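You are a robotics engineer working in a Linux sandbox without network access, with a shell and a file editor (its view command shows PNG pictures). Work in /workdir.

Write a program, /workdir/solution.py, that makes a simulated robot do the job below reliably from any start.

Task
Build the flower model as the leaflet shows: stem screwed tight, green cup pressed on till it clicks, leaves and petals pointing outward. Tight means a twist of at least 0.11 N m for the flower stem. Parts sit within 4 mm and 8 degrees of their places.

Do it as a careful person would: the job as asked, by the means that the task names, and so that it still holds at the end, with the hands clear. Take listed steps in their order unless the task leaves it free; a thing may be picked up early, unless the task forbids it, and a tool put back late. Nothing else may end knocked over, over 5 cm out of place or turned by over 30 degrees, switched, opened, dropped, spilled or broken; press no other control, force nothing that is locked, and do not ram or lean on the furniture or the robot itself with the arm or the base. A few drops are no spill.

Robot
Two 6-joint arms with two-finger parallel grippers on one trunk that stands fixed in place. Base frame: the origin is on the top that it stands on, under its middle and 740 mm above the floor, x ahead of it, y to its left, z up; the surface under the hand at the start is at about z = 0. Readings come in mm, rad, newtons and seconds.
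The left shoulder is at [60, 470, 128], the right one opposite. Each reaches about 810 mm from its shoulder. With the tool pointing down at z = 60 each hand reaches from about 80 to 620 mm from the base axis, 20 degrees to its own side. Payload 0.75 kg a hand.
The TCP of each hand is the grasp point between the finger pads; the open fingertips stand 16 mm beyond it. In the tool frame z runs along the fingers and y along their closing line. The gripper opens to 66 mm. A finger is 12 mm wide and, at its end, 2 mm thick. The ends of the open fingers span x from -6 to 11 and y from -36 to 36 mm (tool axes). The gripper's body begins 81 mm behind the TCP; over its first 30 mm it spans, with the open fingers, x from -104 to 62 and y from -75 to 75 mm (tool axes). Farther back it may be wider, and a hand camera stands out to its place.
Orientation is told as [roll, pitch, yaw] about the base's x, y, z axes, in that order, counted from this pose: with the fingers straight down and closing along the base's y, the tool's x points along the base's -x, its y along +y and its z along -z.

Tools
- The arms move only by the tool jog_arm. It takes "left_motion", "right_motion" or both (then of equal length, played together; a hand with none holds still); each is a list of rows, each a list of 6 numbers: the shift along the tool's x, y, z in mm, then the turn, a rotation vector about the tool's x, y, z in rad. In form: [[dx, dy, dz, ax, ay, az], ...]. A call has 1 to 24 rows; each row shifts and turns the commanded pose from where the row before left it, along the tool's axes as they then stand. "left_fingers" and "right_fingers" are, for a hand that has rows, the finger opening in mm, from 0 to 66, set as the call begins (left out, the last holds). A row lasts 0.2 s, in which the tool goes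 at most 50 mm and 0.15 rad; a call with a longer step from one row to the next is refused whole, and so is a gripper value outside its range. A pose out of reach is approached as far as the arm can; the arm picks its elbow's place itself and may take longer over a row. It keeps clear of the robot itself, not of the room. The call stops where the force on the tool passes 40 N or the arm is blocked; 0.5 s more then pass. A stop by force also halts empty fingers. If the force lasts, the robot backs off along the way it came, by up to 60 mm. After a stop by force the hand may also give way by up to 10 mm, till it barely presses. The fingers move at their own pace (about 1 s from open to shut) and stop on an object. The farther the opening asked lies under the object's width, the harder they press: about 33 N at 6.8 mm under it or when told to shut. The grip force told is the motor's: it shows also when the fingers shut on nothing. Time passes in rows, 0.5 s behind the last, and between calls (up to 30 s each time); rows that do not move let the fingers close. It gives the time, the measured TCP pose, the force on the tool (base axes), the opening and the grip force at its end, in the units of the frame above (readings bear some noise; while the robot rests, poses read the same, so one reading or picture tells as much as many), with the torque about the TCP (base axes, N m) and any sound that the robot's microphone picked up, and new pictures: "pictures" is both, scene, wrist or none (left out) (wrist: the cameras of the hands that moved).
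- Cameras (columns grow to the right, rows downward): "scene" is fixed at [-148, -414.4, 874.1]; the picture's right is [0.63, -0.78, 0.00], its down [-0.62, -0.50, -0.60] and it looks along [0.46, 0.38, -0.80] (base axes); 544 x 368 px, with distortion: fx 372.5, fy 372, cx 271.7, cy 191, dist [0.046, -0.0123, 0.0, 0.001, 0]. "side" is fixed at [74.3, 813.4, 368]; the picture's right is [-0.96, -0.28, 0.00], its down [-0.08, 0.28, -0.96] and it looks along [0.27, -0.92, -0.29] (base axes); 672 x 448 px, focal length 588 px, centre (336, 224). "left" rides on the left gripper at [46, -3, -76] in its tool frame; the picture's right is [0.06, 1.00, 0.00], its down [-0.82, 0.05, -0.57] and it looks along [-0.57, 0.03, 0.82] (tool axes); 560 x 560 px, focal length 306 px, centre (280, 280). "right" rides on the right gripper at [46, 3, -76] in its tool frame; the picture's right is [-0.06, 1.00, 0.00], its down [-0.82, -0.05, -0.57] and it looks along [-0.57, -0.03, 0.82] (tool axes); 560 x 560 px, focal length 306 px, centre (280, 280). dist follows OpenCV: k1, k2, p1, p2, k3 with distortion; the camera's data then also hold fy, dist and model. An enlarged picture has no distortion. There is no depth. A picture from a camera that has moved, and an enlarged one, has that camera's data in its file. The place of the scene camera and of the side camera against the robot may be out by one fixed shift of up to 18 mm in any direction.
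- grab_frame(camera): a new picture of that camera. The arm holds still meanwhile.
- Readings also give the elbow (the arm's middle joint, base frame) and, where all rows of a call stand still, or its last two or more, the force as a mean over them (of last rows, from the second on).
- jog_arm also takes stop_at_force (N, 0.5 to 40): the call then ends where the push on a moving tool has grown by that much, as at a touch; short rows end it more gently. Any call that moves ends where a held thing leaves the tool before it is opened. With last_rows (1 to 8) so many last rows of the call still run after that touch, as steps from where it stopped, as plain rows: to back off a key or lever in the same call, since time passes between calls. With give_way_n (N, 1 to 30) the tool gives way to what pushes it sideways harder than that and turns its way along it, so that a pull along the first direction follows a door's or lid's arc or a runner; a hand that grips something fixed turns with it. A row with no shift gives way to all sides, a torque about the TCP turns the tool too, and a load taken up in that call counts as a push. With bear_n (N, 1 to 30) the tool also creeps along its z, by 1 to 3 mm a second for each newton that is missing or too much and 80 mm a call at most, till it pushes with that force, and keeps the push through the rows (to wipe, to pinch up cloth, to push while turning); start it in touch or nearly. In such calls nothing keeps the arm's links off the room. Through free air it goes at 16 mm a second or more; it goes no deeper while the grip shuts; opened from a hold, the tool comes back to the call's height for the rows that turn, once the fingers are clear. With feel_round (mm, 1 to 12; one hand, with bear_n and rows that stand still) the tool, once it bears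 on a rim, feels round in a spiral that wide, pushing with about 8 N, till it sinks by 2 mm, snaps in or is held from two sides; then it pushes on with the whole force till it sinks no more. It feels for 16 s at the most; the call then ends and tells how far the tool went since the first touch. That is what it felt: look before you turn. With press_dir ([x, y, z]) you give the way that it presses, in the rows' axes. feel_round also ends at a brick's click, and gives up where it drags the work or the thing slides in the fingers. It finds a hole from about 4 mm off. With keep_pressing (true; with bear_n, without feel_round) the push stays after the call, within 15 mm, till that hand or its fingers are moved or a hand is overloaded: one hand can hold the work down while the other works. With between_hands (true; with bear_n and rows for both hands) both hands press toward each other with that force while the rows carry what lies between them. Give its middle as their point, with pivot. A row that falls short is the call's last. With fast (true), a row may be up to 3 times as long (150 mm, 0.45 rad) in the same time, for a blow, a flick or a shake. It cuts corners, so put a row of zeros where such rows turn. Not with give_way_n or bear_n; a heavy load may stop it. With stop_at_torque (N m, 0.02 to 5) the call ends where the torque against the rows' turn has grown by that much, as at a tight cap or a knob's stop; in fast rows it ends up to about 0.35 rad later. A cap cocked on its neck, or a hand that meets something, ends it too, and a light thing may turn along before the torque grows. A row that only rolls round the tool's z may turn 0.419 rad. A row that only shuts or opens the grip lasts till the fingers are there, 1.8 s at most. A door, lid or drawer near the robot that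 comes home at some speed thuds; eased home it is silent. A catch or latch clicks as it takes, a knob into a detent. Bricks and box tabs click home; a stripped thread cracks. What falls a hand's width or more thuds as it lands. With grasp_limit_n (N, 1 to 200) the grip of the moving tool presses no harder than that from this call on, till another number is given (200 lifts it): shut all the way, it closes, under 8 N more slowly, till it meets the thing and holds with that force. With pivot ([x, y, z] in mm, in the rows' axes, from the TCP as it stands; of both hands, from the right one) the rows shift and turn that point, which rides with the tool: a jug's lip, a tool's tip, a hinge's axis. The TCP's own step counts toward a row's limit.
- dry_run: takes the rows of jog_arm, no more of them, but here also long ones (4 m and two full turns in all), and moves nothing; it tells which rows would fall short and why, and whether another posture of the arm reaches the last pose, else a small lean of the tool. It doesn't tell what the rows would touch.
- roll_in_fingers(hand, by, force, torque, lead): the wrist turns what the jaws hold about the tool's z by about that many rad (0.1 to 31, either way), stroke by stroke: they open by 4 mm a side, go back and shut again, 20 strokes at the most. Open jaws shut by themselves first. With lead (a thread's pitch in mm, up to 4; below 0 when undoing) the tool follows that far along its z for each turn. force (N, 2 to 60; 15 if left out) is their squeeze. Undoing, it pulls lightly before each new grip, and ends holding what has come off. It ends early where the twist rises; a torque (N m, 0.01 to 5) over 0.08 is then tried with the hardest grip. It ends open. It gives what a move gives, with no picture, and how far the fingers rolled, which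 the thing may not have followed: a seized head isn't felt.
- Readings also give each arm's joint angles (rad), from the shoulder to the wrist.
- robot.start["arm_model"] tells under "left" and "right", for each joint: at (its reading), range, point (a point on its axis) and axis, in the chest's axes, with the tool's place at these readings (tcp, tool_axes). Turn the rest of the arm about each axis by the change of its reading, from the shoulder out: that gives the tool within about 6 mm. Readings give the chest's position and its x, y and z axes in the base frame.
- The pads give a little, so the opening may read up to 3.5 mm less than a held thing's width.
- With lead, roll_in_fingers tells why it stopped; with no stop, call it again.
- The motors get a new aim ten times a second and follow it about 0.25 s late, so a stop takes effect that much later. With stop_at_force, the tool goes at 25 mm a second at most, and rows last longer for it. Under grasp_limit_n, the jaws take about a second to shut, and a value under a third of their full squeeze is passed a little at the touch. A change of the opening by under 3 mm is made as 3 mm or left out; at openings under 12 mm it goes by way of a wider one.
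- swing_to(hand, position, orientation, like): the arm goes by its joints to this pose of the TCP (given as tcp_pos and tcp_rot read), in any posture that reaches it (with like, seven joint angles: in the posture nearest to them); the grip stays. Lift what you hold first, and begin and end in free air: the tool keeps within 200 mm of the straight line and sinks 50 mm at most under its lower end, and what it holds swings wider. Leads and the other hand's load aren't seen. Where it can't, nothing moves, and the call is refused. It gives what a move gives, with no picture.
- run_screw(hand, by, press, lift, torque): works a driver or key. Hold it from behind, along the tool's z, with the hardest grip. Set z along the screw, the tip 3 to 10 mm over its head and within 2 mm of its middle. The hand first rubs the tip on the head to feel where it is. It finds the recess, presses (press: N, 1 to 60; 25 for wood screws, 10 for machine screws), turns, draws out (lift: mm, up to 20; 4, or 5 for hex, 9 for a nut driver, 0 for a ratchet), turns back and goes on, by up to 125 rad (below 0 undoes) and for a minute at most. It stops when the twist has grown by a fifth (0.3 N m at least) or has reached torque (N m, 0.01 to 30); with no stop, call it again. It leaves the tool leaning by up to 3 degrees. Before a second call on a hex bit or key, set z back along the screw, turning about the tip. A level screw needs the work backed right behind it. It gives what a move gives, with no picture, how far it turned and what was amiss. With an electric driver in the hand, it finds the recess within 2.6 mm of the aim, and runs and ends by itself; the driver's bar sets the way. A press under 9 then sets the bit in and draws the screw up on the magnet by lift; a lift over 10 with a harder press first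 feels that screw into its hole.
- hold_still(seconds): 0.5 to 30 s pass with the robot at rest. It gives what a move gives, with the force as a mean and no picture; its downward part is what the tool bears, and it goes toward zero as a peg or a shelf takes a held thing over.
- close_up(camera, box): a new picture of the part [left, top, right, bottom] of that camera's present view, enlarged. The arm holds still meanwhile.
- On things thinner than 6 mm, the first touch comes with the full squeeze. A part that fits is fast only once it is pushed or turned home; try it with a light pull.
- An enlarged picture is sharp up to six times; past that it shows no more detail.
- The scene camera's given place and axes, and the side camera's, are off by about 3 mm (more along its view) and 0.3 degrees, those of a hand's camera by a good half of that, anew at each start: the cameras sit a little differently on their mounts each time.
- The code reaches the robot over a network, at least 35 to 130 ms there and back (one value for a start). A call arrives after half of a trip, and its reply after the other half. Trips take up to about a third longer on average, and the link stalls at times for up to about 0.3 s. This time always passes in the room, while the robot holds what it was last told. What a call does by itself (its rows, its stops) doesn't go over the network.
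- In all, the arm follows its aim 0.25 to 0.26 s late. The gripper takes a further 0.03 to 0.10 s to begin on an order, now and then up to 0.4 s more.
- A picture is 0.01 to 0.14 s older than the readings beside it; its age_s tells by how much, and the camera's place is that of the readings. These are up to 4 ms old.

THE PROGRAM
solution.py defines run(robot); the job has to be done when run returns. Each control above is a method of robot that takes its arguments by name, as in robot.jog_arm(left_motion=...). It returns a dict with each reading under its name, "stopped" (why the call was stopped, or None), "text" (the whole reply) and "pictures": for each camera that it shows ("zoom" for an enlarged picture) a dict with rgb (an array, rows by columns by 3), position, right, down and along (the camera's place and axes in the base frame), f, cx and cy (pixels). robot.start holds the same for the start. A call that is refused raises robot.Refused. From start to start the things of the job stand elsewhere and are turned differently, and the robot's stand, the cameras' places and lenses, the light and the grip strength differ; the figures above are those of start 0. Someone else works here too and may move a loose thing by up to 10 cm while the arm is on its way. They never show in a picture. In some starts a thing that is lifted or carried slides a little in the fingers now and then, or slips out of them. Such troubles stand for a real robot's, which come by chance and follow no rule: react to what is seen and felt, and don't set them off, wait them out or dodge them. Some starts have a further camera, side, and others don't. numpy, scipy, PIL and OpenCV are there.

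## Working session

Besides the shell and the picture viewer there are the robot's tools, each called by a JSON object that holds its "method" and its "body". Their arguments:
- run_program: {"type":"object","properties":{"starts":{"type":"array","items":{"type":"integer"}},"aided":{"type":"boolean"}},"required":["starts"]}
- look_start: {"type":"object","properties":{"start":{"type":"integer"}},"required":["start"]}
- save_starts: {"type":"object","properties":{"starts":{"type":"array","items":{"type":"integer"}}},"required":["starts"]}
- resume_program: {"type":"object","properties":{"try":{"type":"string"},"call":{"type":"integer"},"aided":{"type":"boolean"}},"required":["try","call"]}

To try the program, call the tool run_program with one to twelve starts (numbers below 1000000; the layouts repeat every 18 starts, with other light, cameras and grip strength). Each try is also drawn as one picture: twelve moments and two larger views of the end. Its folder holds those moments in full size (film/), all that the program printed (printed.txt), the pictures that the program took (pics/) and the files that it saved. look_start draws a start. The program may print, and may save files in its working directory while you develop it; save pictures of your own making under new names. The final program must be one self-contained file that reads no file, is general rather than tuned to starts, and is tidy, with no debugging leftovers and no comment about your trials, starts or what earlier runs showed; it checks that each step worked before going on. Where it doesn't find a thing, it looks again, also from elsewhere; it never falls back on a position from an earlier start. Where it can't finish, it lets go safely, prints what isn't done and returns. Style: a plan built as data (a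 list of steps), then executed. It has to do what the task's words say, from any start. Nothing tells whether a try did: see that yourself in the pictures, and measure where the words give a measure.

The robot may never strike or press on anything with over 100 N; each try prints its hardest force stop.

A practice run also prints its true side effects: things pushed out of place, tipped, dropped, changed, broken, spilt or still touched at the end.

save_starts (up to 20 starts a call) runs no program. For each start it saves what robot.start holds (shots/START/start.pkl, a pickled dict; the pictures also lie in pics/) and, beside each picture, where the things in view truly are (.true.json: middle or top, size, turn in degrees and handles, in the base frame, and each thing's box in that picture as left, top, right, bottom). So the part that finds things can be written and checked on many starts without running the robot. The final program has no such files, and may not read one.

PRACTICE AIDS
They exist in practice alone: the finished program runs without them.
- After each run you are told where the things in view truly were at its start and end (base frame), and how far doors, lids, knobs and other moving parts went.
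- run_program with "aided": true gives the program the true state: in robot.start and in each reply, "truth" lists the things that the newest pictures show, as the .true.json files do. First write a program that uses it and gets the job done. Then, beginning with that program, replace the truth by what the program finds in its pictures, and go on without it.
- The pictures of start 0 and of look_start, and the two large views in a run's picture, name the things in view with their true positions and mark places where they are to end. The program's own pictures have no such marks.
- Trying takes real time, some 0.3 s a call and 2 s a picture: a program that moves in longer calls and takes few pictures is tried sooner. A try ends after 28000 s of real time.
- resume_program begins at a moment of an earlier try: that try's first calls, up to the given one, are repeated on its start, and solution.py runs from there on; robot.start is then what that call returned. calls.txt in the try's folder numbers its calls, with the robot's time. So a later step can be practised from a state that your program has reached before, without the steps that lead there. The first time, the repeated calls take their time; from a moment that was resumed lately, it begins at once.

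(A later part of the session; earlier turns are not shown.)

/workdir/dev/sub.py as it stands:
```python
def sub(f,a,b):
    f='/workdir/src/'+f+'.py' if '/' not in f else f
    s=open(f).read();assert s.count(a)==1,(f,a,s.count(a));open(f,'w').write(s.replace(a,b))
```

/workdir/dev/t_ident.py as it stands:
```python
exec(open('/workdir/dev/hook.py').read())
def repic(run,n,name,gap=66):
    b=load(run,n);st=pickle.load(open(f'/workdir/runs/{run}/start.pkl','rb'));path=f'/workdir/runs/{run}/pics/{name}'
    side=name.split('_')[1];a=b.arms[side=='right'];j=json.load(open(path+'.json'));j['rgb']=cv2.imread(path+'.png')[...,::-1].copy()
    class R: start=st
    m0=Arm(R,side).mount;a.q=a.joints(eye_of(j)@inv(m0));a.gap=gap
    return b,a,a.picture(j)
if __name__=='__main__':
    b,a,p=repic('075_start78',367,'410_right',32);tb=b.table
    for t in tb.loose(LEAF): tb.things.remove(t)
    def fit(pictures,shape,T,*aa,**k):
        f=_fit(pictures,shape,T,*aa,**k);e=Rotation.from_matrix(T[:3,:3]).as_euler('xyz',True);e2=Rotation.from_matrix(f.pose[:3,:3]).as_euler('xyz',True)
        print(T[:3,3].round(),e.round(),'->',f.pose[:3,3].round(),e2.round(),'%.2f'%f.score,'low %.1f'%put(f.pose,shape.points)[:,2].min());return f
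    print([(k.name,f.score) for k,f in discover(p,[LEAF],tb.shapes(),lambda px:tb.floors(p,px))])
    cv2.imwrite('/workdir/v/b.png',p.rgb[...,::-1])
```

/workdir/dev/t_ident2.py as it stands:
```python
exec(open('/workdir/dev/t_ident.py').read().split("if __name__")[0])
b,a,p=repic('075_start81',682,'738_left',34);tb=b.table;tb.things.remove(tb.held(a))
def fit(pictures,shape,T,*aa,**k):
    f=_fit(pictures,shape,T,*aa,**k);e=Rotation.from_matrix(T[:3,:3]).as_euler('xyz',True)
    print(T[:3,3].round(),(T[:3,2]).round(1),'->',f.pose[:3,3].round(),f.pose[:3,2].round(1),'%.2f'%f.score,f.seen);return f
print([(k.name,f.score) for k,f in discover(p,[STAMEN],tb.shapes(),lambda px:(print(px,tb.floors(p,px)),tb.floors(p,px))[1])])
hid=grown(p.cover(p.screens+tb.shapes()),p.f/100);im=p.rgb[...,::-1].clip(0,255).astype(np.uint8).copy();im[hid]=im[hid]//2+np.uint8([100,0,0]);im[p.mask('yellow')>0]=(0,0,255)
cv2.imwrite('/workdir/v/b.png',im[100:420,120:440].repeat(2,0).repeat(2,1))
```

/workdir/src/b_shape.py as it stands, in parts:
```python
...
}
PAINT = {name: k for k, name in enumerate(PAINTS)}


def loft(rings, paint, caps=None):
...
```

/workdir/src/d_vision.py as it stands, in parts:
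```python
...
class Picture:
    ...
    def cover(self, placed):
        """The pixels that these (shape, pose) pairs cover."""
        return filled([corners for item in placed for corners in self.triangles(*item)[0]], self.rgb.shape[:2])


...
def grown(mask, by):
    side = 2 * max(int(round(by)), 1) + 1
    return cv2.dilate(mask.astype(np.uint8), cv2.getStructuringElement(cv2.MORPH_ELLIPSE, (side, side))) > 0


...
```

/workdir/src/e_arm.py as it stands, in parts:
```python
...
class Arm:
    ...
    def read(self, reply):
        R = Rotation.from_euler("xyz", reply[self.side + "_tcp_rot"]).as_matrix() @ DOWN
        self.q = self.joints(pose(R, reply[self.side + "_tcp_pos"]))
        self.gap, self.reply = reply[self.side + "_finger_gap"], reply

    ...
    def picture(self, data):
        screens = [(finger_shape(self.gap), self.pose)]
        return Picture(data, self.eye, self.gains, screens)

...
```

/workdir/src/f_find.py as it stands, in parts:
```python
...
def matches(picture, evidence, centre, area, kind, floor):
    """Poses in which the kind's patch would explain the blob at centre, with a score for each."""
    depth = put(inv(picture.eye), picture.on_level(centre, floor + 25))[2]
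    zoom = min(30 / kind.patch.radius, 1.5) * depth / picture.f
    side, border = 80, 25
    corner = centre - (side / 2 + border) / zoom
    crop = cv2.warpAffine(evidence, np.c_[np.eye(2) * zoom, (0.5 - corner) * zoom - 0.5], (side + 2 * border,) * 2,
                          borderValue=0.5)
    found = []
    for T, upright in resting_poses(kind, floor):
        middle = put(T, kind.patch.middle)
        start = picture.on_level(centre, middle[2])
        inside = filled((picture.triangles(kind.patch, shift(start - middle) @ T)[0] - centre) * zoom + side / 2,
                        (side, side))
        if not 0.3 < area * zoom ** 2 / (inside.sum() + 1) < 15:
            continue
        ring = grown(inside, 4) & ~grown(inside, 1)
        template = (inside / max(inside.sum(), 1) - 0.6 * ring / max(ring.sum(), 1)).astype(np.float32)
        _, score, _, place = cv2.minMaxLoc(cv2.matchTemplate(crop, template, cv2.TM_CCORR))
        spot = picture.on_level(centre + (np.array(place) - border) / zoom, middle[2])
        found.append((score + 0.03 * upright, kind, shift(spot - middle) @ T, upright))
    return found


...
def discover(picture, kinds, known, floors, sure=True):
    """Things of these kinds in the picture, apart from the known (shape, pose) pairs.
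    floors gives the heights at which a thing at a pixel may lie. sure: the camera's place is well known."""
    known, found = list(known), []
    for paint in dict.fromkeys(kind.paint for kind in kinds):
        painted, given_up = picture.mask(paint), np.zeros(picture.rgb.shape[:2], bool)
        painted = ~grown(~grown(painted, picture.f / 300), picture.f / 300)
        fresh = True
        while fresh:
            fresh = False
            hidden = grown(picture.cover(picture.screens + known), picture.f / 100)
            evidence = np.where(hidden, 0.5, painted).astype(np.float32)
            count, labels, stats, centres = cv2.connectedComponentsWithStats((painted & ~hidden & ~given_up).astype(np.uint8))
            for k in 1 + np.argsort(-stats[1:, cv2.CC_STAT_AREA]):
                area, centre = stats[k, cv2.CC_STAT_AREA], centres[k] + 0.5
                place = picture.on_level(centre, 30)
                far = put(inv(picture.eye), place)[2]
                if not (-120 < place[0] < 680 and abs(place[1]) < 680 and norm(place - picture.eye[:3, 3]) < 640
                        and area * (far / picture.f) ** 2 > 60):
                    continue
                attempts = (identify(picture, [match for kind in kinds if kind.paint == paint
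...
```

```bash
cd /workdir; cat src/j_handle.py src/k_build.py
```

```text
# ----------------------------------------------------------------------------
# Taking parts up and laying them down.
# ----------------------------------------------------------------------------
# How a part may have moved in the fingers: turns about the tool's x and y (degrees), slides along its x and z.
SLIPS = [(0, 0, 0, 0), (0, 0, 0, 6), (0, 12, 0, 0), (0, -12, 0, 0), (6, 0, 0, 0), (-6, 0, 0, 0), (0, 0, 5, 3),
         (0, 0, -5, 3), (0, 12, 0, 6), (0, -12, 0, 6), (0, 25, 0, 3), (0, -25, 0, 3), (0, 0, 0, 12), (0, 40, 0, 3),
         (0, -40, 0, 3)]


def centred(kind, local):
    """How a part that lay so between the open fingers sits in them once they have shut."""
    pad = put(inv(local), TIPS - 5 * Z)
    axis = local[:3, 1] if kind.period == 360 else local[:3, 2]
    goal = Y * np.sign(axis[1]) if kind.period == 360 else axis * [1, 0, 1]
    pad = pad * [1, 0, 1] if kind.period == 360 else pad * Z
    at = put(local, pad)
    return shift(at * [1, 0, 1]) @ pose(swing(axis, goal)) @ shift(-at) @ local


def squashed(thing, gap):
    """The shape of a held part: leaves and petals are soft, and narrow as far as the fingers have closed."""
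    shape, across = thing.kind.shape, thing.local[1]
    if thing.kind not in (LEAF, PETAL):
        return shape
    share = np.clip((gap + 1.1) / max(thing.width, BLOCK_WIDTH), SOFT, 1)
    points = shape.points - (1 - share) * np.outer(shape.points @ across[:3] + across[3], across[:3])
    return Shape((points, shape.faces, shape.paint))


def in_fingers(picture, shape, T, tool, sway):
    """Fit a held shape that was at T, and may sway by some degrees toward a finger. Small changes are the likelier."""
    pad = tool @ shift(TIPS - 5 * Z)
    pivot, turns = (inv(T) @ pad)[:3, 3], np.array([sway, 8, sway]) * DEG
    best = still = fit([picture], shape, T, 1.5, belief(T, 0.25, 0.5 * DEG, tool, pivot))
    if still.score > 0.82:
        return still

    def merit(found):
        slide = (put(found.pose, pivot) - pad[:3, 3]) * [3, 3, 1]
        return (found.score - 0.4) * found.seen - norm(gap_between(T, found.pose)[3:]) / DEG / 2 - norm(slide)

    for shifts, (roll, pitch, x, z) in [(0.4, SLIPS[0])] + [((2, 0.4, 2), slip) for slip in SLIPS]:
        start = pad @ shift(x, 0, z) @ turn(X, roll * DEG) @ turn(Y, pitch * DEG) @ inv(pad) @ T
        found = fit([picture], shape, start, 4, belief(start, shifts, turns, tool, pivot))
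        if found.score > still.score + 0.1 and merit(found) > merit(best):
            best = found
        if best.score > 0.92:
            break
    return best


class Handler(Scout):
    def steer(self, arm, T, step=20.0, **options):
        """A straight move. Where something is in the way, the arm goes back."""
        start = arm.pose
        if not arm.move(T, step, **options):
            raise Setback(f"the {arm.side} arm was stopped: {arm.reply['stopped']}")
        if arm.reply[arm.side + "_ft_force"][2] > 18:
            arm.move(start, step)
            raise Setback(f"something is in the {arm.side} hand's way")

    def grip_of(self, arm):
        """The grip in which the arm has its part."""
        thing = self.table.held(arm)
        return Grip(inv(thing.local), thing.width, 0.0)

    def holds(self, arm):
        return 0.62 * self.grip_of(arm).width < arm.gap < self.grip_of(arm).width + 6

    def line_up(self, plan):
        """Bring the open fingers round the part, looking at it on the way."""
        arm, thing, tool, opening = plan.arm, plan.thing, plan.tool, plan.opening
        self.go(arm, tool @ shift(0, 0, -APPROACH), opening)
        self.scan(arm)
        back = APPROACH
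        for _ in range(6):
            if thing not in self.table.things or not self.sight(arm, thing, 6 if back == APPROACH else 3):
                self.lose(thing, thing.middle)
                raise Setback(f"the {thing.kind.name} is not where it was")
            options = list(takings(thing.kind, thing.pose, plan.grip))
            turned = [norm(gap_between(tool, option[1])[3:]) for option in options]
            _, option = Room(self.table, arm, thing).stance(
                [option for option, angle in zip(options, turned) if angle < min(turned) + 1e-6], 0.05, -4)
            if option is None:
                raise Setback(f"the {thing.kind.name} cannot be taken as planned")
            change = gap_between(tool @ shift(TIPS), option[1] @ shift(TIPS))
            tool, opening = option[1], option[3]
            if norm(change[:3]) > 12 or norm(change[3:]) > 12 * DEG:
                back = APPROACH
                self.go(arm, tool @ shift(0, 0, -back), opening)
            elif back == APPROACH:
                self.steer(arm, tool @ shift(0, 0, -back), fingers=opening)
                back = 18.0
                self.steer(arm, tool @ shift(0, 0, -back), 10)
            else:
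                arm.settle(tool @ shift(0, 0, -back), 1.2, 1)
                self.steer(arm, tool, 5)
                arm.settle(tool, 0.8, 2)
                arm.settle(tool, 1.8, 2)
                if norm(gap_between(arm.pose, tool)[:3]) > 2 + 2 * len(thing.tries):
                    self.steer(arm, tool @ shift(0, 0, -APPROACH), 8)
                    raise Setback(f"the fingers do not get round the {thing.kind.name}")
                return
        raise Setback(f"the {thing.kind.name} is hard to make out")

    def take(self, plan):
        arm, thing = plan.arm, plan.thing
        thing.tries.append(plan.tool)
        self.line_up(plan)
        local = inv(arm.pose) @ thing.pose
        arm.fingers(0, grasp_limit_n=200)
        thing.host, thing.local, thing.width = arm, centred(thing.kind, local), plan.grip.width
        tr("TAKE", thing.kind.name, arm.side, "cost %.1f" % plan.cost, "lean %.0f" % (math.acos(-arm.pose[2, 2]) / DEG), "off", (gap_between(plan.grip.tool, inv(local)) * [1, 1, 1, 57, 57, 57]).round(1) if thing.kind.period == 360 else local[:3, 3].round(1), "gap", arm.gap)
        self.bearings.unmark(thing)
        for each in self.arms:
            each.clicked = False
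        if not self.holds(arm):
            self.let_go(arm, plan.opening, -APPROACH * arm.pose[:3, 2])
            raise Setback(f"the fingers missed the {thing.kind.name}")
        in_holder = thing.upright and thing.kind not in (STEM, CUP)
        self.steer(arm, shift(0, 0, 5 + in_holder * thing.kind.depth) @ arm.pose, 5)
        thing.tries.clear()
        self.examine(arm)

    def examine(self, arm, hint=None):
        """See how the held part sits in the fingers. A large change has to be seen clearly, or to agree with the
        hint from another look. Gives None where the look has settled it, or else a hint."""
        thing = self.table.held(arm)
        if not self.holds(arm):
            raise Setback(f"the {thing.kind.name} has slipped out")
        picture = arm.look(put(thing.pose, thing.kind.shape.points), 10)
        tr_examine(picture, thing, arm)  # dev
        found = in_fingers(picture, squashed(thing, arm.gap), thing.pose, arm.pose, 1 if thing.kind.period else 4)
        moved_by = gap_between(thing.pose, found.pose)
        local = inv(arm.pose) @ found.pose
        agreed = hint is not None and np.abs(put(hint - local, [0 * Z, 2 * thing.kind.shape.middle])).max() < 2
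        clear = found.seen >= 20 and found.score > (0.65 if agreed or norm(moved_by[3:]) < 9 * DEG else 0.85)
        tr("EXAMINED", 0, round(found.score, 2), found.seen, (moved_by * [1, 1, 1, 57, 57, 57]).round(1), clear)
        if clear:
            thing.local = local
        return None if clear else local

    def examine_at(self, arm, T):
        """Go to T with the held part and examine it: there, or else against another background."""
        inward = unit((arm.shoulder - T[:3, 3]) * [1, 1, 0])
        self.go(arm, T)
        hint = self.examine(arm)
        for offset in (110 * inward + 40 * Z, 200 * inward + 60 * Z):
            if hint is not None and self.try_going(arm, shift(offset) @ T):
                hint = self.examine(arm, hint)

    def let_go(self, arm, opening, way):
        thing = self.table.held(arm)
        if thing:
            thing.attach(None)
        arm.fingers(opening)
        self.steer(arm, shift(way) @ arm.pose, 8)

    def lose(self, thing, near):
        """The thing is not where it was thought to be: look for it."""
        if thing in self.table.things:
            self.forget(thing)
        self.search(thing.kind, near)

    def lay_down(self, arm, places):
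        """Lay the held part at the best of these (cost, pose) places, and look where it has come to rest."""
        thing = self.table.held(arm)
        tries = list(thing.tries)
        for looked in (False, True):
            _, option = Room(self.table, arm).stance(layings(thing.kind, places, self.grip_of(arm), tries), 0.06)
            if option is None:
                raise Setback(f"there is no place to lay the {thing.kind.name}")
            _, tool, out, opening, _ = option
            thing.tries.append(tool)
            self.go(arm, shift(0, 0, 24) @ tool)
            if not looked:
                self.examine(arm)
        self.steer(arm, shift(0, 0, 6) @ tool, 8)
        self.steer(arm, tool, 3)
        self.let_go(arm, opening, out)
        thing.tries.clear()
        if not self.sight(arm, thing, 8):
            self.lose(thing, thing.middle)

    def clear_seat(self, kind, seat):
        """Lay aside, well away from the flower, the other parts that one of this kind would touch in its seat."""
        table, top = self.table, self.table.one(BASE).pose @ shift(0, 0, CUP_TOP)
        tree = cKDTree(np.vstack([put(shift(0, 0, z) @ seat, kind.cloud) for z in (0, 10, 20)]))
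        for thing in table.loose(*PARTS):
            if thing.kind is not kind and tree.query(put(thing.pose, thing.kind.cloud))[0].min() < 8:
                places = [(cost, T) for cost, T in lay_bys(table, thing, top) if norm(T[:2, 3] - top[:2, 3]) > 220]
                relay = choose_relay(table, [thing], places)
                if relay:
                    self.take(relay)
                    self.lay_down(relay.arm, places)

    def make_ready(self, kind, seat):
        """A plan to take up a part of this kind so that it can be seated. If need be, one is first laid down anew."""
        table = self.table
        for thing in table.loose(kind):
            if kind in (LEAF, PETAL) and thing.pose[2, 2] < 0.7:  # few lie so: make sure from close by
                self.lose(thing, thing.middle)
        for _ in range(4):
            if not table.loose(kind):
                self.search(kind)
            things = [thing for thing in table.loose(kind) if norm(thing.pose[:3, 3] - seat[:3, 3]) < 20]
            things = things or table.loose(kind)
            if not things:
                raise Setback(f"no {kind.name} is to be seen")
            direct = choose(table, things, kind.grips, lambda room, grip: room.stance(seatings(kind, seat, grip))[0])
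            if direct and direct.cost < 5:
                return direct
            places = lay_bys(table, things[0], seat)
            relay = choose_relay(table, things, places)
            if direct and (not relay or direct.cost < relay.cost + 2):
                return direct
            if not relay:
                break
            self.take(relay)
            self.lay_down(relay.arm, places)
        for thing in table.loose(kind):
            self.lose(thing, thing.middle)
        raise Setback(f"no {kind.name} can be taken to its seat")


# ----------------------------------------------------------------------------
# Building.
# ----------------------------------------------------------------------------
FEELING = (1.2, 1.2, 2.4, 3.6)  # the rings on which a hole is felt for
SNUG, TIGHT = 0.11, 0.2  # N m as read, of which about 0.05 is the wrist's friction


class Builder(Handler):
    def look_round(self):
        if not self.table.one(BASE):
            self.get_bearings()
        self.survey()

    def doubt(self, arm, T, host, point):
        """How uncertain a point of the host would be after a look from T."""
        lens = arm.robot.start["pictures"][arm.side]
        held = self.table.held(arm)
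        picture = Picture(lens, T @ arm.mount)
        screens = [(finger_shape(arm.gap), T), *self.table.shapes(host, held)]
        screens += [(held.kind.shape, T @ held.local)] if held else []
        line = outline(picture, host.kind.bare, host.pose, joined([picture.triangles(*s) for s in screens]), 80)
        if line is None or len(line.uv) < 25:
            return math.inf
        J = edge_rows(picture, host.pose, line.points, line.normals)[1]
        H = belief(host.pose, (6, 6, 2), np.array([1, 1, 5]) * DEG) + J.T @ J * 0.1
        A = np.c_[np.eye(3), np.cross(np.eye(3), point).T]
        return math.sqrt(np.trace(A @ np.linalg.solve(H, A.T)))

    def sight_host(self, arm, host):
        self.bearings.loosen(host, (2, 2, 0.3), (2, 2, 2) if host.kind is CUP else (0.15, 0.15, 1.5))
        return self.sight(arm, host)

    def view_host(self, arm, host, point, tool):
        """Look at the host from near this pose, past the fingers and what they hold."""
        room, views = Room(self.table, arm), []
        ahead, aside = unit(np.cross(tool[:3, 1], -Z)), tool[:3, 1]
        offsets = [x * ahead + y * aside + z * Z for x in (0, -45, -90, -140, 50) for z in (0, 30, 70, 120)
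                   for y in (0, 55, -55, 100, -100, 150, -150, 200, -200)]
        for offset in sorted(offsets, key=norm):
            q, cost = arm.solve(shift(offset) @ tool), norm(offset) / 120
            if len(views) >= 2 and cost > min(view[0] for view in views):
                break
            if arm.room(q) > 0.03 and room.whole(q, arm.gap) > (14 if offset.any() else 3):
                cost += self.doubt(arm, shift(offset) @ tool, host, point)
                views += [(cost, offset)] if cost < math.inf else []
        for cost, offset in sorted(views, key=lambda view: view[0])[:2]:
            tr("view", round(cost, 2), offset.round())
            self.go(arm, shift(offset) @ tool)
            if self.sight_host(arm, host):
                return
        self.find_again(host)
        raise Setback(f"the {host.kind.name} is not where it was")

    def next_seat(self, kind):
        """The free seat that is farthest from the parts."""
        host, taken = self.table.one(host_of(kind)), [thing.seat for thing in self.table.seated(kind)]
        shoulder = self.arms[kind is not PETAL].shoulder
        return host, max((k for k in range(kind.count) if k not in taken),
                         key=lambda k: norm((host.pose @ seats(kind)[k])[:3, 3] - shoulder))

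    def seating(self, arm, kind, seat, grip):
        """The tool's pose over the seat, and the part's turn on it."""
        _, option = Room(self.table, arm).stance(seatings(kind, seat, grip), 0.04)
        if option is None:
            raise Setback(f"the {kind.name} sits wrongly in the fingers")
        return shift(option[2]) @ option[1], option[4]

    def fit_parts(self, kind, count):
        while len(self.table.seated(kind)) < count:
            self.fit_part(kind)

    def fit_part(self, kind):
        """Take a part, unless a hand has one already, and seat it."""
        host, number = self.next_seat(kind)
        seat = seats(kind)[number]
        over = lambda arm, grip: self.seating(arm, kind, host.pose @ seat, grip)
        for arm in self.arms:
            thing = self.table.held(arm)
            if thing and (len(thing.tries) > 1 or thing.kind is not kind or not Room(self.table, arm).stance(
                    seatings(kind, host.pose @ seat, self.grip_of(arm)), 0.04)[1]):
                self.lay_down(arm, lay_bys(self.table, thing, host.pose @ seat))
        arm, seen = next(filter(self.table.held, self.arms), None), False
        if arm is None:
            self.clear_seat(kind, host.pose @ seat)
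            plan = self.make_ready(kind, host.pose @ seat)
            arm, seen = plan.arm, kind is CUP
            if seen:  # once it is in the hand, the cup hides the base
                self.view_host(arm, host, seat[:3, 3], over(arm, plan.grip)[0])
            self.take(plan)
        self.table.held(arm).tries.append(over(arm, self.grip_of(arm))[0])
        for radius in FEELING:
            if not seen:
                self.view_host(arm, host, seat[:3, 3], over(arm, self.grip_of(arm))[0])
            self.examine_at(arm, over(arm, self.grip_of(arm))[0])
            (tool, spin), seen = over(arm, self.grip_of(arm)), False
            self.go(arm, tool)
            if self.insert(arm, host, seat @ spin, radius):
                return self.release(arm, host, number, seat @ spin)
        raise Setback(f"the {kind.name} does not find its hole")

    def insert(self, arm, host, seat, radius):
        """Bring the held part's tip to its hole, feel round for it under a light push, and push the part home.
        Tells whether it went in; if not, it is lifted off again."""
        thing = self.table.held(arm)
        kind, depth, tip = thing.kind, thing.kind.depth, Z * thing.kind.shape.points[:, 2].min()
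        tool = lambda xy, z: host.pose @ seat @ shift(*xy, z) @ inv(thing.local)
        place = lambda: put(inv(host.pose @ seat) @ thing.pose, tip) - tip
        middle, down = np.zeros(2), {STEM: 5, CUP: 6}.get(kind, 1.5)

        def push(point, steps, goal):
            """Push toward each (place, force) in turn till the part is down to this height. Tells whether it is."""
            pushes = arm.bear(point, [(tool(xy, place()[2]), force) for xy, force in steps])
            return place()[2] < goal or any(place()[2] < goal for _ in pushes)

        for z in (9, 6, 3):
            self.steer(arm, tool(middle, depth + z), 3)
        tr("over", radius, place().round(1))
        if place()[2] > depth + 0.7 and not arm.move(tool(middle, depth - 2), 2, free=False):
            raise Setback(f"the {kind.name} met something: {arm.reply['stopped']}")
        tr("   lower", place().round(1), arm.reply[arm.side + "_ft_force"], arm.gap)
        ring = [radius * np.array([math.cos(a), math.sin(a)]) for a in np.arange(0, 6.2, 0.9 / radius)]
        steps = [(middle, force) for force in (1, 2, 3, 3, *(6, 9, 12, 14) * (kind is CUP))] + [(xy, 3) for xy in ring]
        entered = push(put(thing.local, tip), steps, depth - (4.5 if kind is CUP else 3.5))
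        if entered:
            push(TIPS - 5 * Z, [(place()[:2], force) for force in (3, 3, 3, 4, 5, 6, 7)], down)
            push(TIPS - 5 * Z, [(place()[:2], 3)], -math.inf)  # it may sit higher in the fingers than was seen
        home = entered and place()[2] < down + 4
        tr("   height", entered, round(place()[2], 1))
        arm.move(arm.pose, free=False)
        if not home:
            self.steer(arm, shift(0, 0, depth + 12 - place()[2]) @ arm.pose, 4)
        return home

    def release(self, arm, host, number, seat):
        """Let go of a part that is in its seat, and see that it stays there."""
        thing, room = self.table.held(arm), Room(self.table, arm)
        opening = next((gap for gap in (thing.width + 18, thing.width + 13) if min(
            room.hand(shift(0, 0, z) @ arm.pose, gap) for z in (8, 20, 35)) > 5), thing.width + 8)
        self.let_go(arm, opening, Z * 35)
        thing.host, thing.local, thing.seat, thing.tries = host, seat, number, []
        self.check_seat(arm, thing)

    def sits(self, thing, T, give):
        """Whether a part that is seen at T is in its seat, or at least on its way in."""
        kind = thing.kind
        miss = gap_between(nearest_turn(kind, thing.host.pose @ seats(kind)[thing.seat], T), T)
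        tr("SEATED", kind.name, (miss * [1, 1, 1, 57, 57, 57]).round(1))
        miss = miss / give
        return (norm(miss[:2]) < (5 if kind is CUP else 3.5) and norm(miss[3:5]) < 7.5 * DEG
                and miss[2] < (10 if kind in (STEM, CUP) and not thing.fast else 3)
                and (not kind.period or abs(miss[5]) < 5 * DEG))

    def check_seat(self, arm, thing, give=1.0):
        """Look at a seated part, if need be from other sides. One that is seen to be out counts as loose again.
        give widens the bounds, for a look from afar."""
        seen, gone = None, False
        places = [arm.pose, arm.pose, shift(0, 0, 30) @ arm.pose,
                  *(gaze(arm, thing.middle, 250, *look) for look in ((0, 35), *CLOSE_LOOKS[:3]))]
        for k, T in enumerate(places):
            if k > 1 and not self.try_going(arm, T) or k and not self.sight_host(arm, thing.host):
                continue
            picture = arm.look(put(thing.pose, thing.kind.shape.points), 10)
            found = self.spot(arm, thing, 3, picture)
            if found and self.sits(thing, found.pose, give):
                thing.pose = thing.pose if thing.kind is STEM else found.pose
                return
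            seen, gone = found or seen, gone or self.in_sight(picture, thing)
        if seen or gone:
            thing.attach(None)
            thing.seat, thing.fast = None, False
            if seen:
                thing.pose = seen.pose
            else:
                self.lose(thing, thing.middle)
            raise Setback(f"the {thing.kind.name} is not in its seat")

    def screw(self):
        """Turn the stem stroke by stroke in a light grip, which slips once it is down; then tighten it twice."""
        self.fit_parts(STEM, 1)
        base, stem = self.table.one(BASE), self.table.one(STEM)
        arm = min(self.arms, key=lambda each: norm(each.shoulder - base.middle))
        at = lambda roll, z=85: tool_pose(base.pose[:3, 3] + z * Z, heading(base.middle - arm.shoulder) - roll)
        beside = lambda: at(0, 105) @ shift(55, 0, 0)
        if arm.room(arm.solve(at(0))) < -0.12:
            raise Setback("the base is too far away")

        def twist_to(roll, readings=1):
            """Turn, pressing down so that the base does not turn along. Gives the twist."""
            q = arm.solve(at(roll, (arm.pose[2, 3] - base.pose[2, 3] - 1).clip(70, 85)))
            if not arm.follow([q] * 3, push=arm.bend(-Z * 7, np.zeros(3))):
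                raise Setback(f"the turn was stopped: {arm.reply['stopped']}")
            tr("   twist", round(roll, 2), arm.reply[arm.side + "_moment"][2], arm.reply[arm.side + "_grasp_force"], arm.reply[arm.side + "_ft_force"][2], round(arm.pose[2, 3] - base.pose[2, 3], 1))
            return arm.twist(readings)

        def tighten(roll):
            """Turn on by small steps in the full grip. Tells whether the twist grew to tight."""
            arm.jog([[0] * 6] * 2, 0, grasp_limit_n=200)
            most = 0.0
            for step in range(1, 17):
                most = max(most, twist_to(roll + 0.022 * step, 3))
                tr("   most", round(most, 3))
                if most >= TIGHT or step >= 3 and most < SNUG:
                    break
            return most >= TIGHT

        self.go(arm, beside(), 34)
        self.view_host(arm, base, 85 * Z, beside())
        self.go(arm, beside())
        self.steer(arm, at(0), 10)
        tight = 0
        try:
            for _ in range(14):
                arm.follow([arm.solve(at(-2.2))])
                arm.settle(at(-2.2), 0.7)
                arm.fingers(0, grasp_limit_n=15)
                rolls = (roll for roll in np.linspace(-2.2, 2.0, 6)[1:] if twist_to(roll) > SNUG)
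                roll = -2.2 if tight else next(rolls, None)
                tight = tight + 1 if roll is not None and tighten(roll) else 0
                if tight == 2:
                    break
                arm.move(arm.pose, free=False)
                arm.fingers(34)
        finally:
            arm.move(arm.pose, free=False)
            arm.fingers(34)
            arm.follow([arm.solve(at(0))])
            self.steer(arm, beside(), 12)
        self.bearings.loosen(base, (1, 1, 0.1), (0.1, 0.1, 10))
        self.view_host(arm, base, 85 * Z, beside())
        found = self.spot(arm, stem, 3)
        tr("SCREWED", tight, found and show(inv(base.pose) @ found.pose))
        if tight < 2 or found and (inv(base.pose) @ found.pose)[2, 3] > 3:
            raise Setback("the stem is not tight")
        stem.fast = True

    def press(self):
        """Press the cup home with the fingertips on its boss, steering them so that it does not cock."""
        self.fit_parts(CUP, 1)
        base, cup, edge = self.table.one(BASE), self.table.one(CUP), TIPS + 4 * X

        def stance(arm):
            top, outward = put(cup.pose, Z * BOSS), heading(cup.middle - arm.shoulder)
            return Room(self.table, arm, cup).stance(
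                ((lean / 15) ** 2, tool_pose(top, outward, lean * DEG) @ shift(-edge), Z * 30, 13) for lean in range(4, 45, 3))

        arm = min(self.arms, key=lambda each: stance(each)[0])
        for _ in range(2):
            if stance(arm)[1] is None:
                raise Setback("the cup is out of reach")
            tool = stance(arm)[1][1]
            self.go(arm, shift(0, 0, 30) @ tool, 13)
            if not self.sight(arm, cup, 4):
                self.check_seat(arm, cup)
        for z in (20, 8, 4):
            self.steer(arm, shift(0, 0, z) @ tool, 4)
        arm.move(shift(0, 0, -2) @ tool, 2, free=False)
        over_stem = shift((put(cup.pose, Z * (2 - CUP_FOOT)) - put(tool, edge)) * [1, 1, 0]) @ tool
        clicked = lambda: any(each.clicked for each in self.arms)
        for _ in arm.bear(edge, [(over_stem, force) for force in range(3, 46, 3)]):
            if clicked():
                break
        arm.move(arm.pose, free=False)
        self.steer(arm, shift(0, 0, 30) @ tool, 8)
        if not clicked():
            cup.tries.append(tool)
            home = self.sight(arm, cup, 5) and (inv(base.pose) @ cup.pose)[2, 3] < CUP_TOP + 2.5
            if len(cup.tries) < 3 or not home:
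                raise Setback("the cup has not clicked")
        cup.pose, cup.fast = nearest_turn(CUP, base.pose @ seats(CUP)[0], cup.pose), True
        self.sight(arm, cup, 5)
        self.bearings.unmark(base)
        self.bearings.mark(cup, (1.5, 1.5, 1), (1, 1, 1))

    def recover(self, setbacks):
        """Take stock after a setback."""
        stopped = any(arm.reply.get("stopped") for arm in self.arms)
        for arm in self.arms:
            thing = self.table.held(arm)
            if thing and not self.holds(arm):
                arm.fingers(34)
                self.lose(thing, thing.middle)
                stopped = False
        if stopped or setbacks % 3 == 0:
            self.look_again()

    def inspect(self):
        """Look at every part once more. What has come out is put back."""
        for kinds in ((LEAF,), (PETAL, PISTIL, STAMEN)):
            for kind in kinds:
                self.fit_parts(kind, kind.count)
            host = self.table.one(host_of(kinds[0]))
            arm = min(self.arms, key=lambda each: norm(each.shoulder - host.middle))
            looks = [(350, 0, 45), (350, 0, 30)] if host.kind is BASE else [(280, *look) for look in CLOSE_LOOKS]
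            if any(self.try_going(arm, gaze(arm, host.pose[:3, 3], *look)) and self.sight_host(arm, host)
                   for look in looks):
                for thing in self.table.seated(*kinds):
                    self.check_seat(arm, thing, 2)

    def withdraw(self):
        """Lay down what the hands hold, and take them clear."""
        for arm in self.arms:
            thing = self.table.held(arm)
            if thing and self.holds(arm):
                places = [(0, T) for T, _ in zip(free_places(Room(self.table, arm), thing.kind), range(200))]
                self.lay_down(arm, places + on_end(thing, places))
            self.go(arm, view_pose(arm, HOME), 66)
```

```bash
cd /workdir; cat dev/hook.py; cat dev/sub.py; cat dev/sum.sh; cat runs/075_start81/printed.txt | tail -20; cat runs/075_start73/printed.txt | tail -20
```

```text
"""dev hooks: trace of fits with overlays, state saving"""
exec(open('/workdir/dev/env.py').read())
import io
_fit=fit;TR=open('trace.txt','w');RB=[None];LAST=[None]
KN={id(getattr(k,a)):k.name for k in(TRAY,BOARD,BASE,CUP,STEM,LEAF,PETAL,PISTIL,STAMEN) for a in('shape','bare')};KN[id(STALK)]='stalk'
def tr(*a): print(RB[0].n if RB[0] else 0,*a,file=TR,flush=True)
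def fit(pictures,shape,T,*a,**k):
    f=_fit(pictures,shape,T,*a,**k);c=sys._getframe(1).f_code.co_name
    if c not in('identify','scan') and RB[0]:
        n=RB[0].n;nm=KN.get(id(shape),'held');key=(n,nm)
        if LAST[0] is None or LAST[0][0]!=key or f.score>LAST[0][1]:
            LAST[0]=(key,f.score);d=gap_between(T,f.pose)
            tr(' fit',c,nm,'%.2f'%f.score,f.seen,f.pose[:3,3].round(1),'tilt %.1f'%(math.acos(min(1,f.pose[2,2]))/DEG),'d',d[:3].round(1),(d[3:]/DEG).round(1))
            if len(pictures)==1: cv2.imwrite(f'o{n:04d}_{nm}.jpg',overlay(pictures[0],[(shape,f.pose)]))
    return f
CL=('Arm','Thing','Table','Bearings','Scout','Builder')
def dump(b,name=None):
    R=RB[0];ids={};out=[]
    def enc(o):
        if isinstance(o,Kind): return ('K',o.name)
        if isinstance(o,Logged): return ('R',)
        if type(o).__name__ in CL:
            if id(o) not in ids:
                ids[id(o)]=len(out);out.append(None);out[ids[id(o)]]=(type(o).__name__,{k:enc(v) for k,v in o.__dict__.items() if k!='reply'})
            return ('O',ids[id(o)])
        if isinstance(o,list): return ('L',[enc(x) for x in o])
        return ('V',o)
    enc(b);st={**R.start,'pictures':{k:{**v,'rgb':v['rgb']} for k,v in R.start['pictures'].items() if k in('left','right')}}
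    if not os.path.exists('start.pkl'): pickle.dump(st,open('start.pkl','wb'))
    pickle.dump((R.n,out),open(f'state{R.n:04d}.pkl','wb'));tr('STATE',name)
EDGES={2:-561,9:-561,1:-557,7:-657,10:-657,17:-609,0:-653,3:-649}
def load(run,n,robot=None):
    st=pickle.load(open(f'/workdir/runs/{run}/start.pkl','rb'));n,out=pickle.load(open(f'/workdir/runs/{run}/state{n:04d}.pkl','rb'))
    R=None
    if robot: R=RB[0]=Logged(robot,st);R.n=n
    objs=[object.__new__(globals()['Builder' if c=='Scout' and 'Builder' in globals() else c]) for c,_ in out]
    KK={k.name:k for k in(TRAY,BOARD,BASE,*PARTS)}
    def dec(e): return KK[e[1]] if e[0]=='K' else R if e[0]=='R' else objs[e[1]] if e[0]=='O' else [dec(x) for x in e[1]] if e[0]=='L' else e[1]
    for o,(c,d) in zip(objs,out): o.__dict__.update({k:dec(v) for k,v in d.items()})
    for t in objs[0].table.things: t.__dict__.setdefault('fast',t.kind is STEM and t.seat is not None);t.__dict__.setdefault('tries',[]);t.__dict__.setdefault('width',t.kind.grips[0].width if t.kind.grips else 0)
    objs[0].table.__dict__.setdefault('edge',EDGES.get(int(run.split('start')[1])%18,-545))
    if robot:
        for a in objs[0].arms: a.read(robot.start);a.clicked=False
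    return objs[0]
MID={'petal':[40,0,13],'leaf':[44,0,20.5],'stamen':[0,0,21],'pistil':[0,0,25],'stem':[0,0,58.5],'cup':[0,0,-11],'base':[0,0,-6]}
def check(b,st):
    th={}
    for f in glob.glob(f'/workdir/shots/{st%18}/pics/*.true.json'):
        for t in json.load(open(f))['things']: th[(t['name'],tuple(t['centre']))]=t
    s=''
    for t in b.table.things:
        k=t.kind
        if k.name not in MID: s+=f' {k.name}{t.pose[:2,3].round()}/{heading(t.pose[:3,0])/DEG:.1f}';continue
        p=put(t.pose,MID[k.name]);c=min((x for x in th.values() if k.name in x['name']),key=lambda x:norm(p-x['centre']))
        s+=f" {k.name[:4]}({','.join('%.0f'%x for x in p-c['centre'])}"+(f" t{math.acos(min(1,t.pose[2,2]))/DEG-c['tilt']:.0f} y{wrap(heading(t.pose[:3,0])/DEG-c['yaw'],360):.0f}" if k in(PETAL,LEAF) else '')+')'
    return s+' missing '+str([k.name for k in b.missing()])
def startno(): return int(os.getcwd().split('start')[-1])
def guarded(b,f):
    try: f()
    except Exception:
        dump(b,'crash');raise
_run=run
def go_on(robot,run,n,first,last=99,attempts=3):
    global ATTEMPTS
    ATTEMPTS=attempts;b=load(run,n,robot);names=[s.name for s in PLAN];k=[i for i,x in enumerate(names) if first in x][0]
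    def f():
        for s in PLAN[k:k+last]:
            if not carry_out(b,s): break
    guarded(b,f);return b
def whole(robot,attempts=4):
    global ATTEMPTS
    ATTEMPTS=attempts;RB[0]=Logged(robot);_run(RB[0])

def tr_examine(picture,thing,arm):
    pickle.dump(dict(rgb=picture.rgb.astype(np.float16),f=picture.f,c=picture.centre,eye=picture.eye,tool=arm.pose,gap=arm.gap,local=thing.local,kind=thing.kind.name,width=thing.width),open(f'ex{RB[0].n:04d}.pkl','wb'))
def fake_move(robot,run,n,first,last,dx,dy,yaw):
    """as go_on, but the base is believed to be elsewhere"""
    global ATTEMPTS
    ATTEMPTS=6;b=load(run,n,robot);base=b.table.one(BASE)
    base.pose=shift(dx,dy,0)@base.pose@turn(Z,yaw*DEG)
    names=[s.name for s in PLAN];k=[i for i,x in enumerate(names) if first in x][0]
    def f():
        for s in PLAN[k:k+last]:
            if not carry_out(b,s): break
    guarded(b,f)
def drops(robot,names):
    """dev test: a carried part of each of these kinds is let fall once, on its way"""
    todo=list(names);rng=np.random.default_rng(startno());_go=Scout.go
    def go(self,arm,T,fingers=None,spare=-4.0):
        th=self.table.held(arm)
        if th and th.kind.name in todo and norm(T[:3,3]-arm.pose[:3,3])>100:
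            todo.remove(th.kind.name);_f=arm.follow
            def follow(path,*a,**k):
                del arm.follow
                pts=np.vstack([np.linspace(p,q,8)[1:] for p,q in zip([arm.q]+list(path),path)])
                d=np.cumsum([norm(arm.tool(q)[:3,3]-arm.tool(p)[:3,3]) for p,q in zip([arm.q]+list(pts),pts)])
                n=max(1,int(np.searchsorted(d,d[-1]*rng.uniform(0.15,1.0))));_f(list(pts[:n]),*a,**k)
                arm.fingers(arm.gap+22);arm.jog([[0]*6]*2);arm.fingers(0);tr('DROPPED',th.kind.name,th.middle.round())
                arm.reply['stopped']='the held thing left the tool';return False
            arm.follow=follow
        return _go(self,arm,T,fingers,spare)
    Scout.go=go;whole(robot,8)
def sub(f,a,b):
    f='/workdir/src/'+f+'.py' if '/' not in f else f
    s=open(f).read();assert s.count(a)==1,(f,a,s.count(a));open(f,'w').write(s.replace(a,b))
#!/bin/bash
# sum.sh run : compact summary
R=/workdir/runs/$1
grep -E "TAKE|SETBACK|SEATED|SCREWED|STATE|over " $R/trace.txt | awk '/ over /{n++;next} /SEATED/{printf "%s pokes %d\n",$0,n;n=0;next} /STATE setback/{next} {print}' | sed 's/  */ /g' | cut -c1-${2:-110}
grep -E "heard|stopped in|out of reach" $R/calls.log | sed 's/ {.*gap [0-9. ]*|//' | cut -c1-200 | head -12
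put in petal 1: the left arm was stopped: the held thing left the tool
put in the pistil: the right arm was stopped: the held thing left the tool
put in stamen 1: the left arm was stopped: the held thing left the tool
put in stamen 1: the stamen does not find its hole
put in stamen 3: the stamen is not in its seat
put in stamen 5: no stamen is to be seen
put in stamen 5: no stamen is to be seen
put in stamen 5: no stamen is to be seen
put in stamen 5: no stamen is to be seen
put in stamen 5: no stamen is to be seen
put in stamen 5: no stamen is to be seen
put in stamen 5: no stamen is to be seen
put in stamen 5: no stamen is to be seen
Not done: put in stamen 5; check the flower
put in petal 1: the left arm was stopped: the held thing left the tool
put in the pistil: the right arm was stopped: the held thing left the tool
put in the pistil: the pistil is not in its seat
put in stamen 1: the left arm was stopped: the held thing left the tool
put in stamen 4: the stamen is not in its seat
put in stamen 5: the stamen does not find its hole
put in stamen 5: the stamen is not in its seat
put in stamen 5: no stamen is to be seen
put in stamen 5: no stamen is to be seen
put in stamen 5: no stamen is to be seen
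put in stamen 5: no stamen is to be seen
put in stamen 5: no stamen is to be seen
put in stamen 5: no stamen is to be seen
Not done: put in stamen 5; check the flower
```

```bash
cd /workdir; cp -r src /tmp/src_w10; python3 - <<'E'
exec(open('dev/sub.py').read())
sub('f_find','''            hidden = grown(picture.cover(picture.screens + known), picture.f / 100)
            evidence = np.where(hidden, 0.5, painted).astype(np.float32)
''','''            # A part shows against the base or the cup, unless these have its paint.
            solid = [item for item in known if item[0] not in (BASE.shape, CUP.shape) or PAINT[paint] in item[0].paint]
            hidden = grown(picture.cover(picture.screens + solid), picture.f / 100)
            evidence = np.where(hidden | grown(picture.cover(known), picture.f / 100) & ~painted, 0.5, painted)
''')
sub('f_find','''    crop = cv2.warpAffine(evidence, np.c_[np.eye(2) * zoom, (0.5 - corner) * zoom - 0.5], (side + 2 * border,) * 2,
                          borderValue=0.5)''','''    crop = cv2.warpAffine(np.float32(evidence), np.c_[np.eye(2) * zoom, (0.5 - corner) * zoom - 0.5],
                          (side + 2 * border,) * 2, borderValue=0.5)''')
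E
mkdir -p /tmp/w; cd /tmp/w; rm -f /workdir/v/*; time python3 /workdir/dev/t_ident2.py
```

```text
[]
real	0m0.922s
user	0m0.929s
sys	0m0.108s
```

View /workdir/v/b.png

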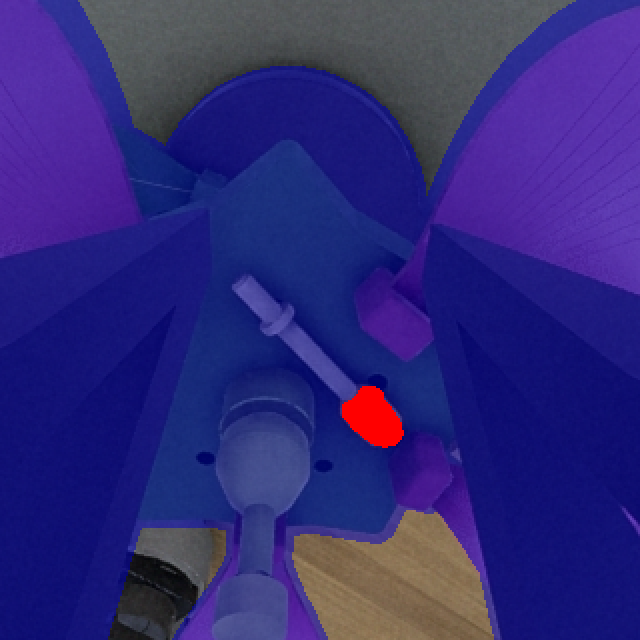

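```bash
cd /workdir; cat dev/env.py | head -30; grep -n "STATE\|SETBACK\|DROPPED" runs/075_start81/trace.txt | tail -30
```

```text
"""development harness: loads src, wraps the robot with a log, saves overlays"""
import sys,glob,pickle,os,time,json
for _f in sorted(glob.glob('/workdir/src/[a-z]_*.py')): exec(compile(open(_f).read(),_f,'exec'))
np.set_printoptions(precision=2,suppress=True,linewidth=170)
class Logged:
    def __init__(s,robot,start=None):
        s.r=robot;s.start=start or robot.start;s.n=0;s.h='left';s.Refused=robot.Refused;s.f=open('calls.log','w')
    def __getattr__(s,name):
        def f(**kw):
            r=getattr(s.r,name)(**kw);s.n+=1
            short={k:(len(v) if 'motion' in k else v) for k,v in kw.items()}
            extra=[l for l in r['text'].split('\n') if not l.startswith(('left_','right_','chest','time','left joints','right joints'))]
            h='left' if 'left_motion' in kw or kw.get('hand')=='left' else 'right' if 'right_motion' in kw or 'hand' in kw else s.h;s.h=h
            s.f.write(f"{s.n} t={r.get('time')} {name} {short} "+(f"pos {r[h+'_tcp_pos']} F {r[h+'_ft_force']} M {r[h+'_moment']} gap {r[h+'_finger_gap']} {r[h+'_grasp_force']}" if h+'_tcp_pos' in r else '')+(f" | {' | '.join(extra)}" if name not in('close_up','grab_frame') else '')+'\n');s.f.flush()
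            return r
        return f
def overlay(p,items,name=None,scale=1):
    im=cv2.resize(np.clip(p.rgb,0,255).astype(np.uint8)[...,::-1].copy(),None,fx=scale,fy=scale,interpolation=cv2.INTER_CUBIC)
    for it in items:
        sh,T=it[:2]
        scr=joined([p.triangles(*o) for o in p.screens]) if p.screens else None
        l=outline(p,sh,T,scr,150)
        if l is None: continue
        for u in l.uv: cv2.circle(im,tuple(((u*scale-0.5)*16).astype(int)),10,it[2] if len(it)>2 else (255,255,0),-1,cv2.LINE_AA,4)
    if name: cv2.imwrite(name,im)
    return im
def show(T): return f'{T[:3,3].round(1)} {(rotvec(T)/DEG).round(1)}'
352:590 STATE setback
394:659 STATE put in the pistil
401:682 DROPPED stamen [347. 134. 255.]
402:682 SETBACK the left arm was stopped: the held thing left the tool
403:682 STATE setback
520:878 SETBACK the stamen does not find its hole
521:878 STATE setback
539:897 STATE put in stamen 1
559:930 STATE put in stamen 2
584:961 SETBACK the stamen is not in its seat
585:961 STATE setback
617:997 STATE put in stamen 3
663:1058 STATE put in stamen 4
664:1108 SETBACK no stamen is to be seen
665:1108 STATE setback
666:1159 SETBACK no stamen is to be seen
667:1159 STATE setback
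668:1210 SETBACK no stamen is to be seen
669:1210 STATE setback
670:1278 SETBACK no stamen is to be seen
671:1278 STATE setback
672:1329 SETBACK no stamen is to be seen
673:1329 STATE setback
674:1380 SETBACK no stamen is to be seen
675:1380 STATE setback
676:1448 SETBACK no stamen is to be seen
677:1448 STATE setback
678:1499 SETBACK no stamen is to be seen
679:1499 STATE setback
680:1501 STATE take the hands clear
```

```bash
cd /workdir; python3 - <<'E'
exec(open('dev/sub.py').read())
sub('f_find','''            # A part shows against the base or the cup, unless these have its paint.
            solid = [item for item in known if item[0] not in (BASE.shape, CUP.shape) or PAINT[paint] in item[0].paint]
            hidden = grown(picture.cover(picture.screens + solid), picture.f / 100)
''','''            alike = [item for item in known if np.isin(item[0].paint, kin).any()]  # against the others, a part shows
            hidden = grown(picture.cover(picture.screens + alike), picture.f / 100)
''')
sub('f_find','''        fresh = True
        while fresh:''','''        kin, fresh = [PAINT[name] for name in (GREENS if paint in GREENS else [paint])], True
        while fresh:''')
sub('b_shape','''PAINT = {name: k for k, name in enumerate(PAINTS)}
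''','''PAINT = {name: k for k, name in enumerate(PAINTS)}
GREENS = ("green", "lime")
''')
E
cd /tmp/w; time python3 /workdir/dev/t_ident2.py
```

```text
[306.67 308.9 ] [np.float64(8.0), np.float64(172.8436218368969)]
[261.  -0.  23.] [0. 0. 1.] -> [261.  -0.  23.] [0. 0. 1.] 0.00 0
[273. -54.  14.] [-1.   0.3  0. ] -> [273. -54.  14.] [-1.   0.3  0. ] 0.00 0
[184. -31.  14.] [ 1.  -0.3  0. ] -> [184. -31.  14.] [ 1.  -0.3  0. ] 0.00 0
[186. -55.  14.] [1.  0.3 0. ] -> [186. -55.  14.] [1.  0.3 0. ] 0.00 0
[275. -31.  14.] [-1.  -0.3  0. ] -> [275. -31.  14.] [-1.  -0.3  0. ] 0.00 0
[200. -74.  14.] [0.7 0.7 0. ] -> [200. -74.  14.] [0.7 0.7 0. ] 0.00 0
[195.  -9.  14.] [ 0.7 -0.7  0. ] -> [195.  -9.  14.] [ 0.7 -0.7  0. ] 0.00 0
[260. -74.  14.] [-0.7  0.7  0. ] -> [260. -74.  14.] [-0.7  0.7  0. ] 0.00 0
[214. -58.  14.] [0.3 1.  0. ] -> [214. -58.  14.] [0.3 1.  0. ] 0.00 0
[256.  -1.  14.] [-0.5 -0.9  0. ] -> [256.  -1.  14.] [-0.5 -0.9  0. ] 0.00 0
[231.  32.  14.] [ 0.3 -1.   0. ] -> [231.  32.  14.] [ 0.3 -1.   0. ] 0.00 0
[255. -57.  14.] [-0.3  1.   0. ] -> [255. -57.  14.] [-0.3  1.   0. ] 0.00 0
[308.  42. 179.] [0.3 1.  0. ] -> [311.  48. 171.] [0.3 0.9 0.3] 0.78 53
[332. 131. 179.] [-0.3 -1.   0. ] -> [327. 133. 180.] [-0.1 -1.   0. ] 0.93 141
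[('stamen', np.float64(0.9291638005088548))]
real	0m1.126s
user	0m1.182s
sys	0m0.099s
```

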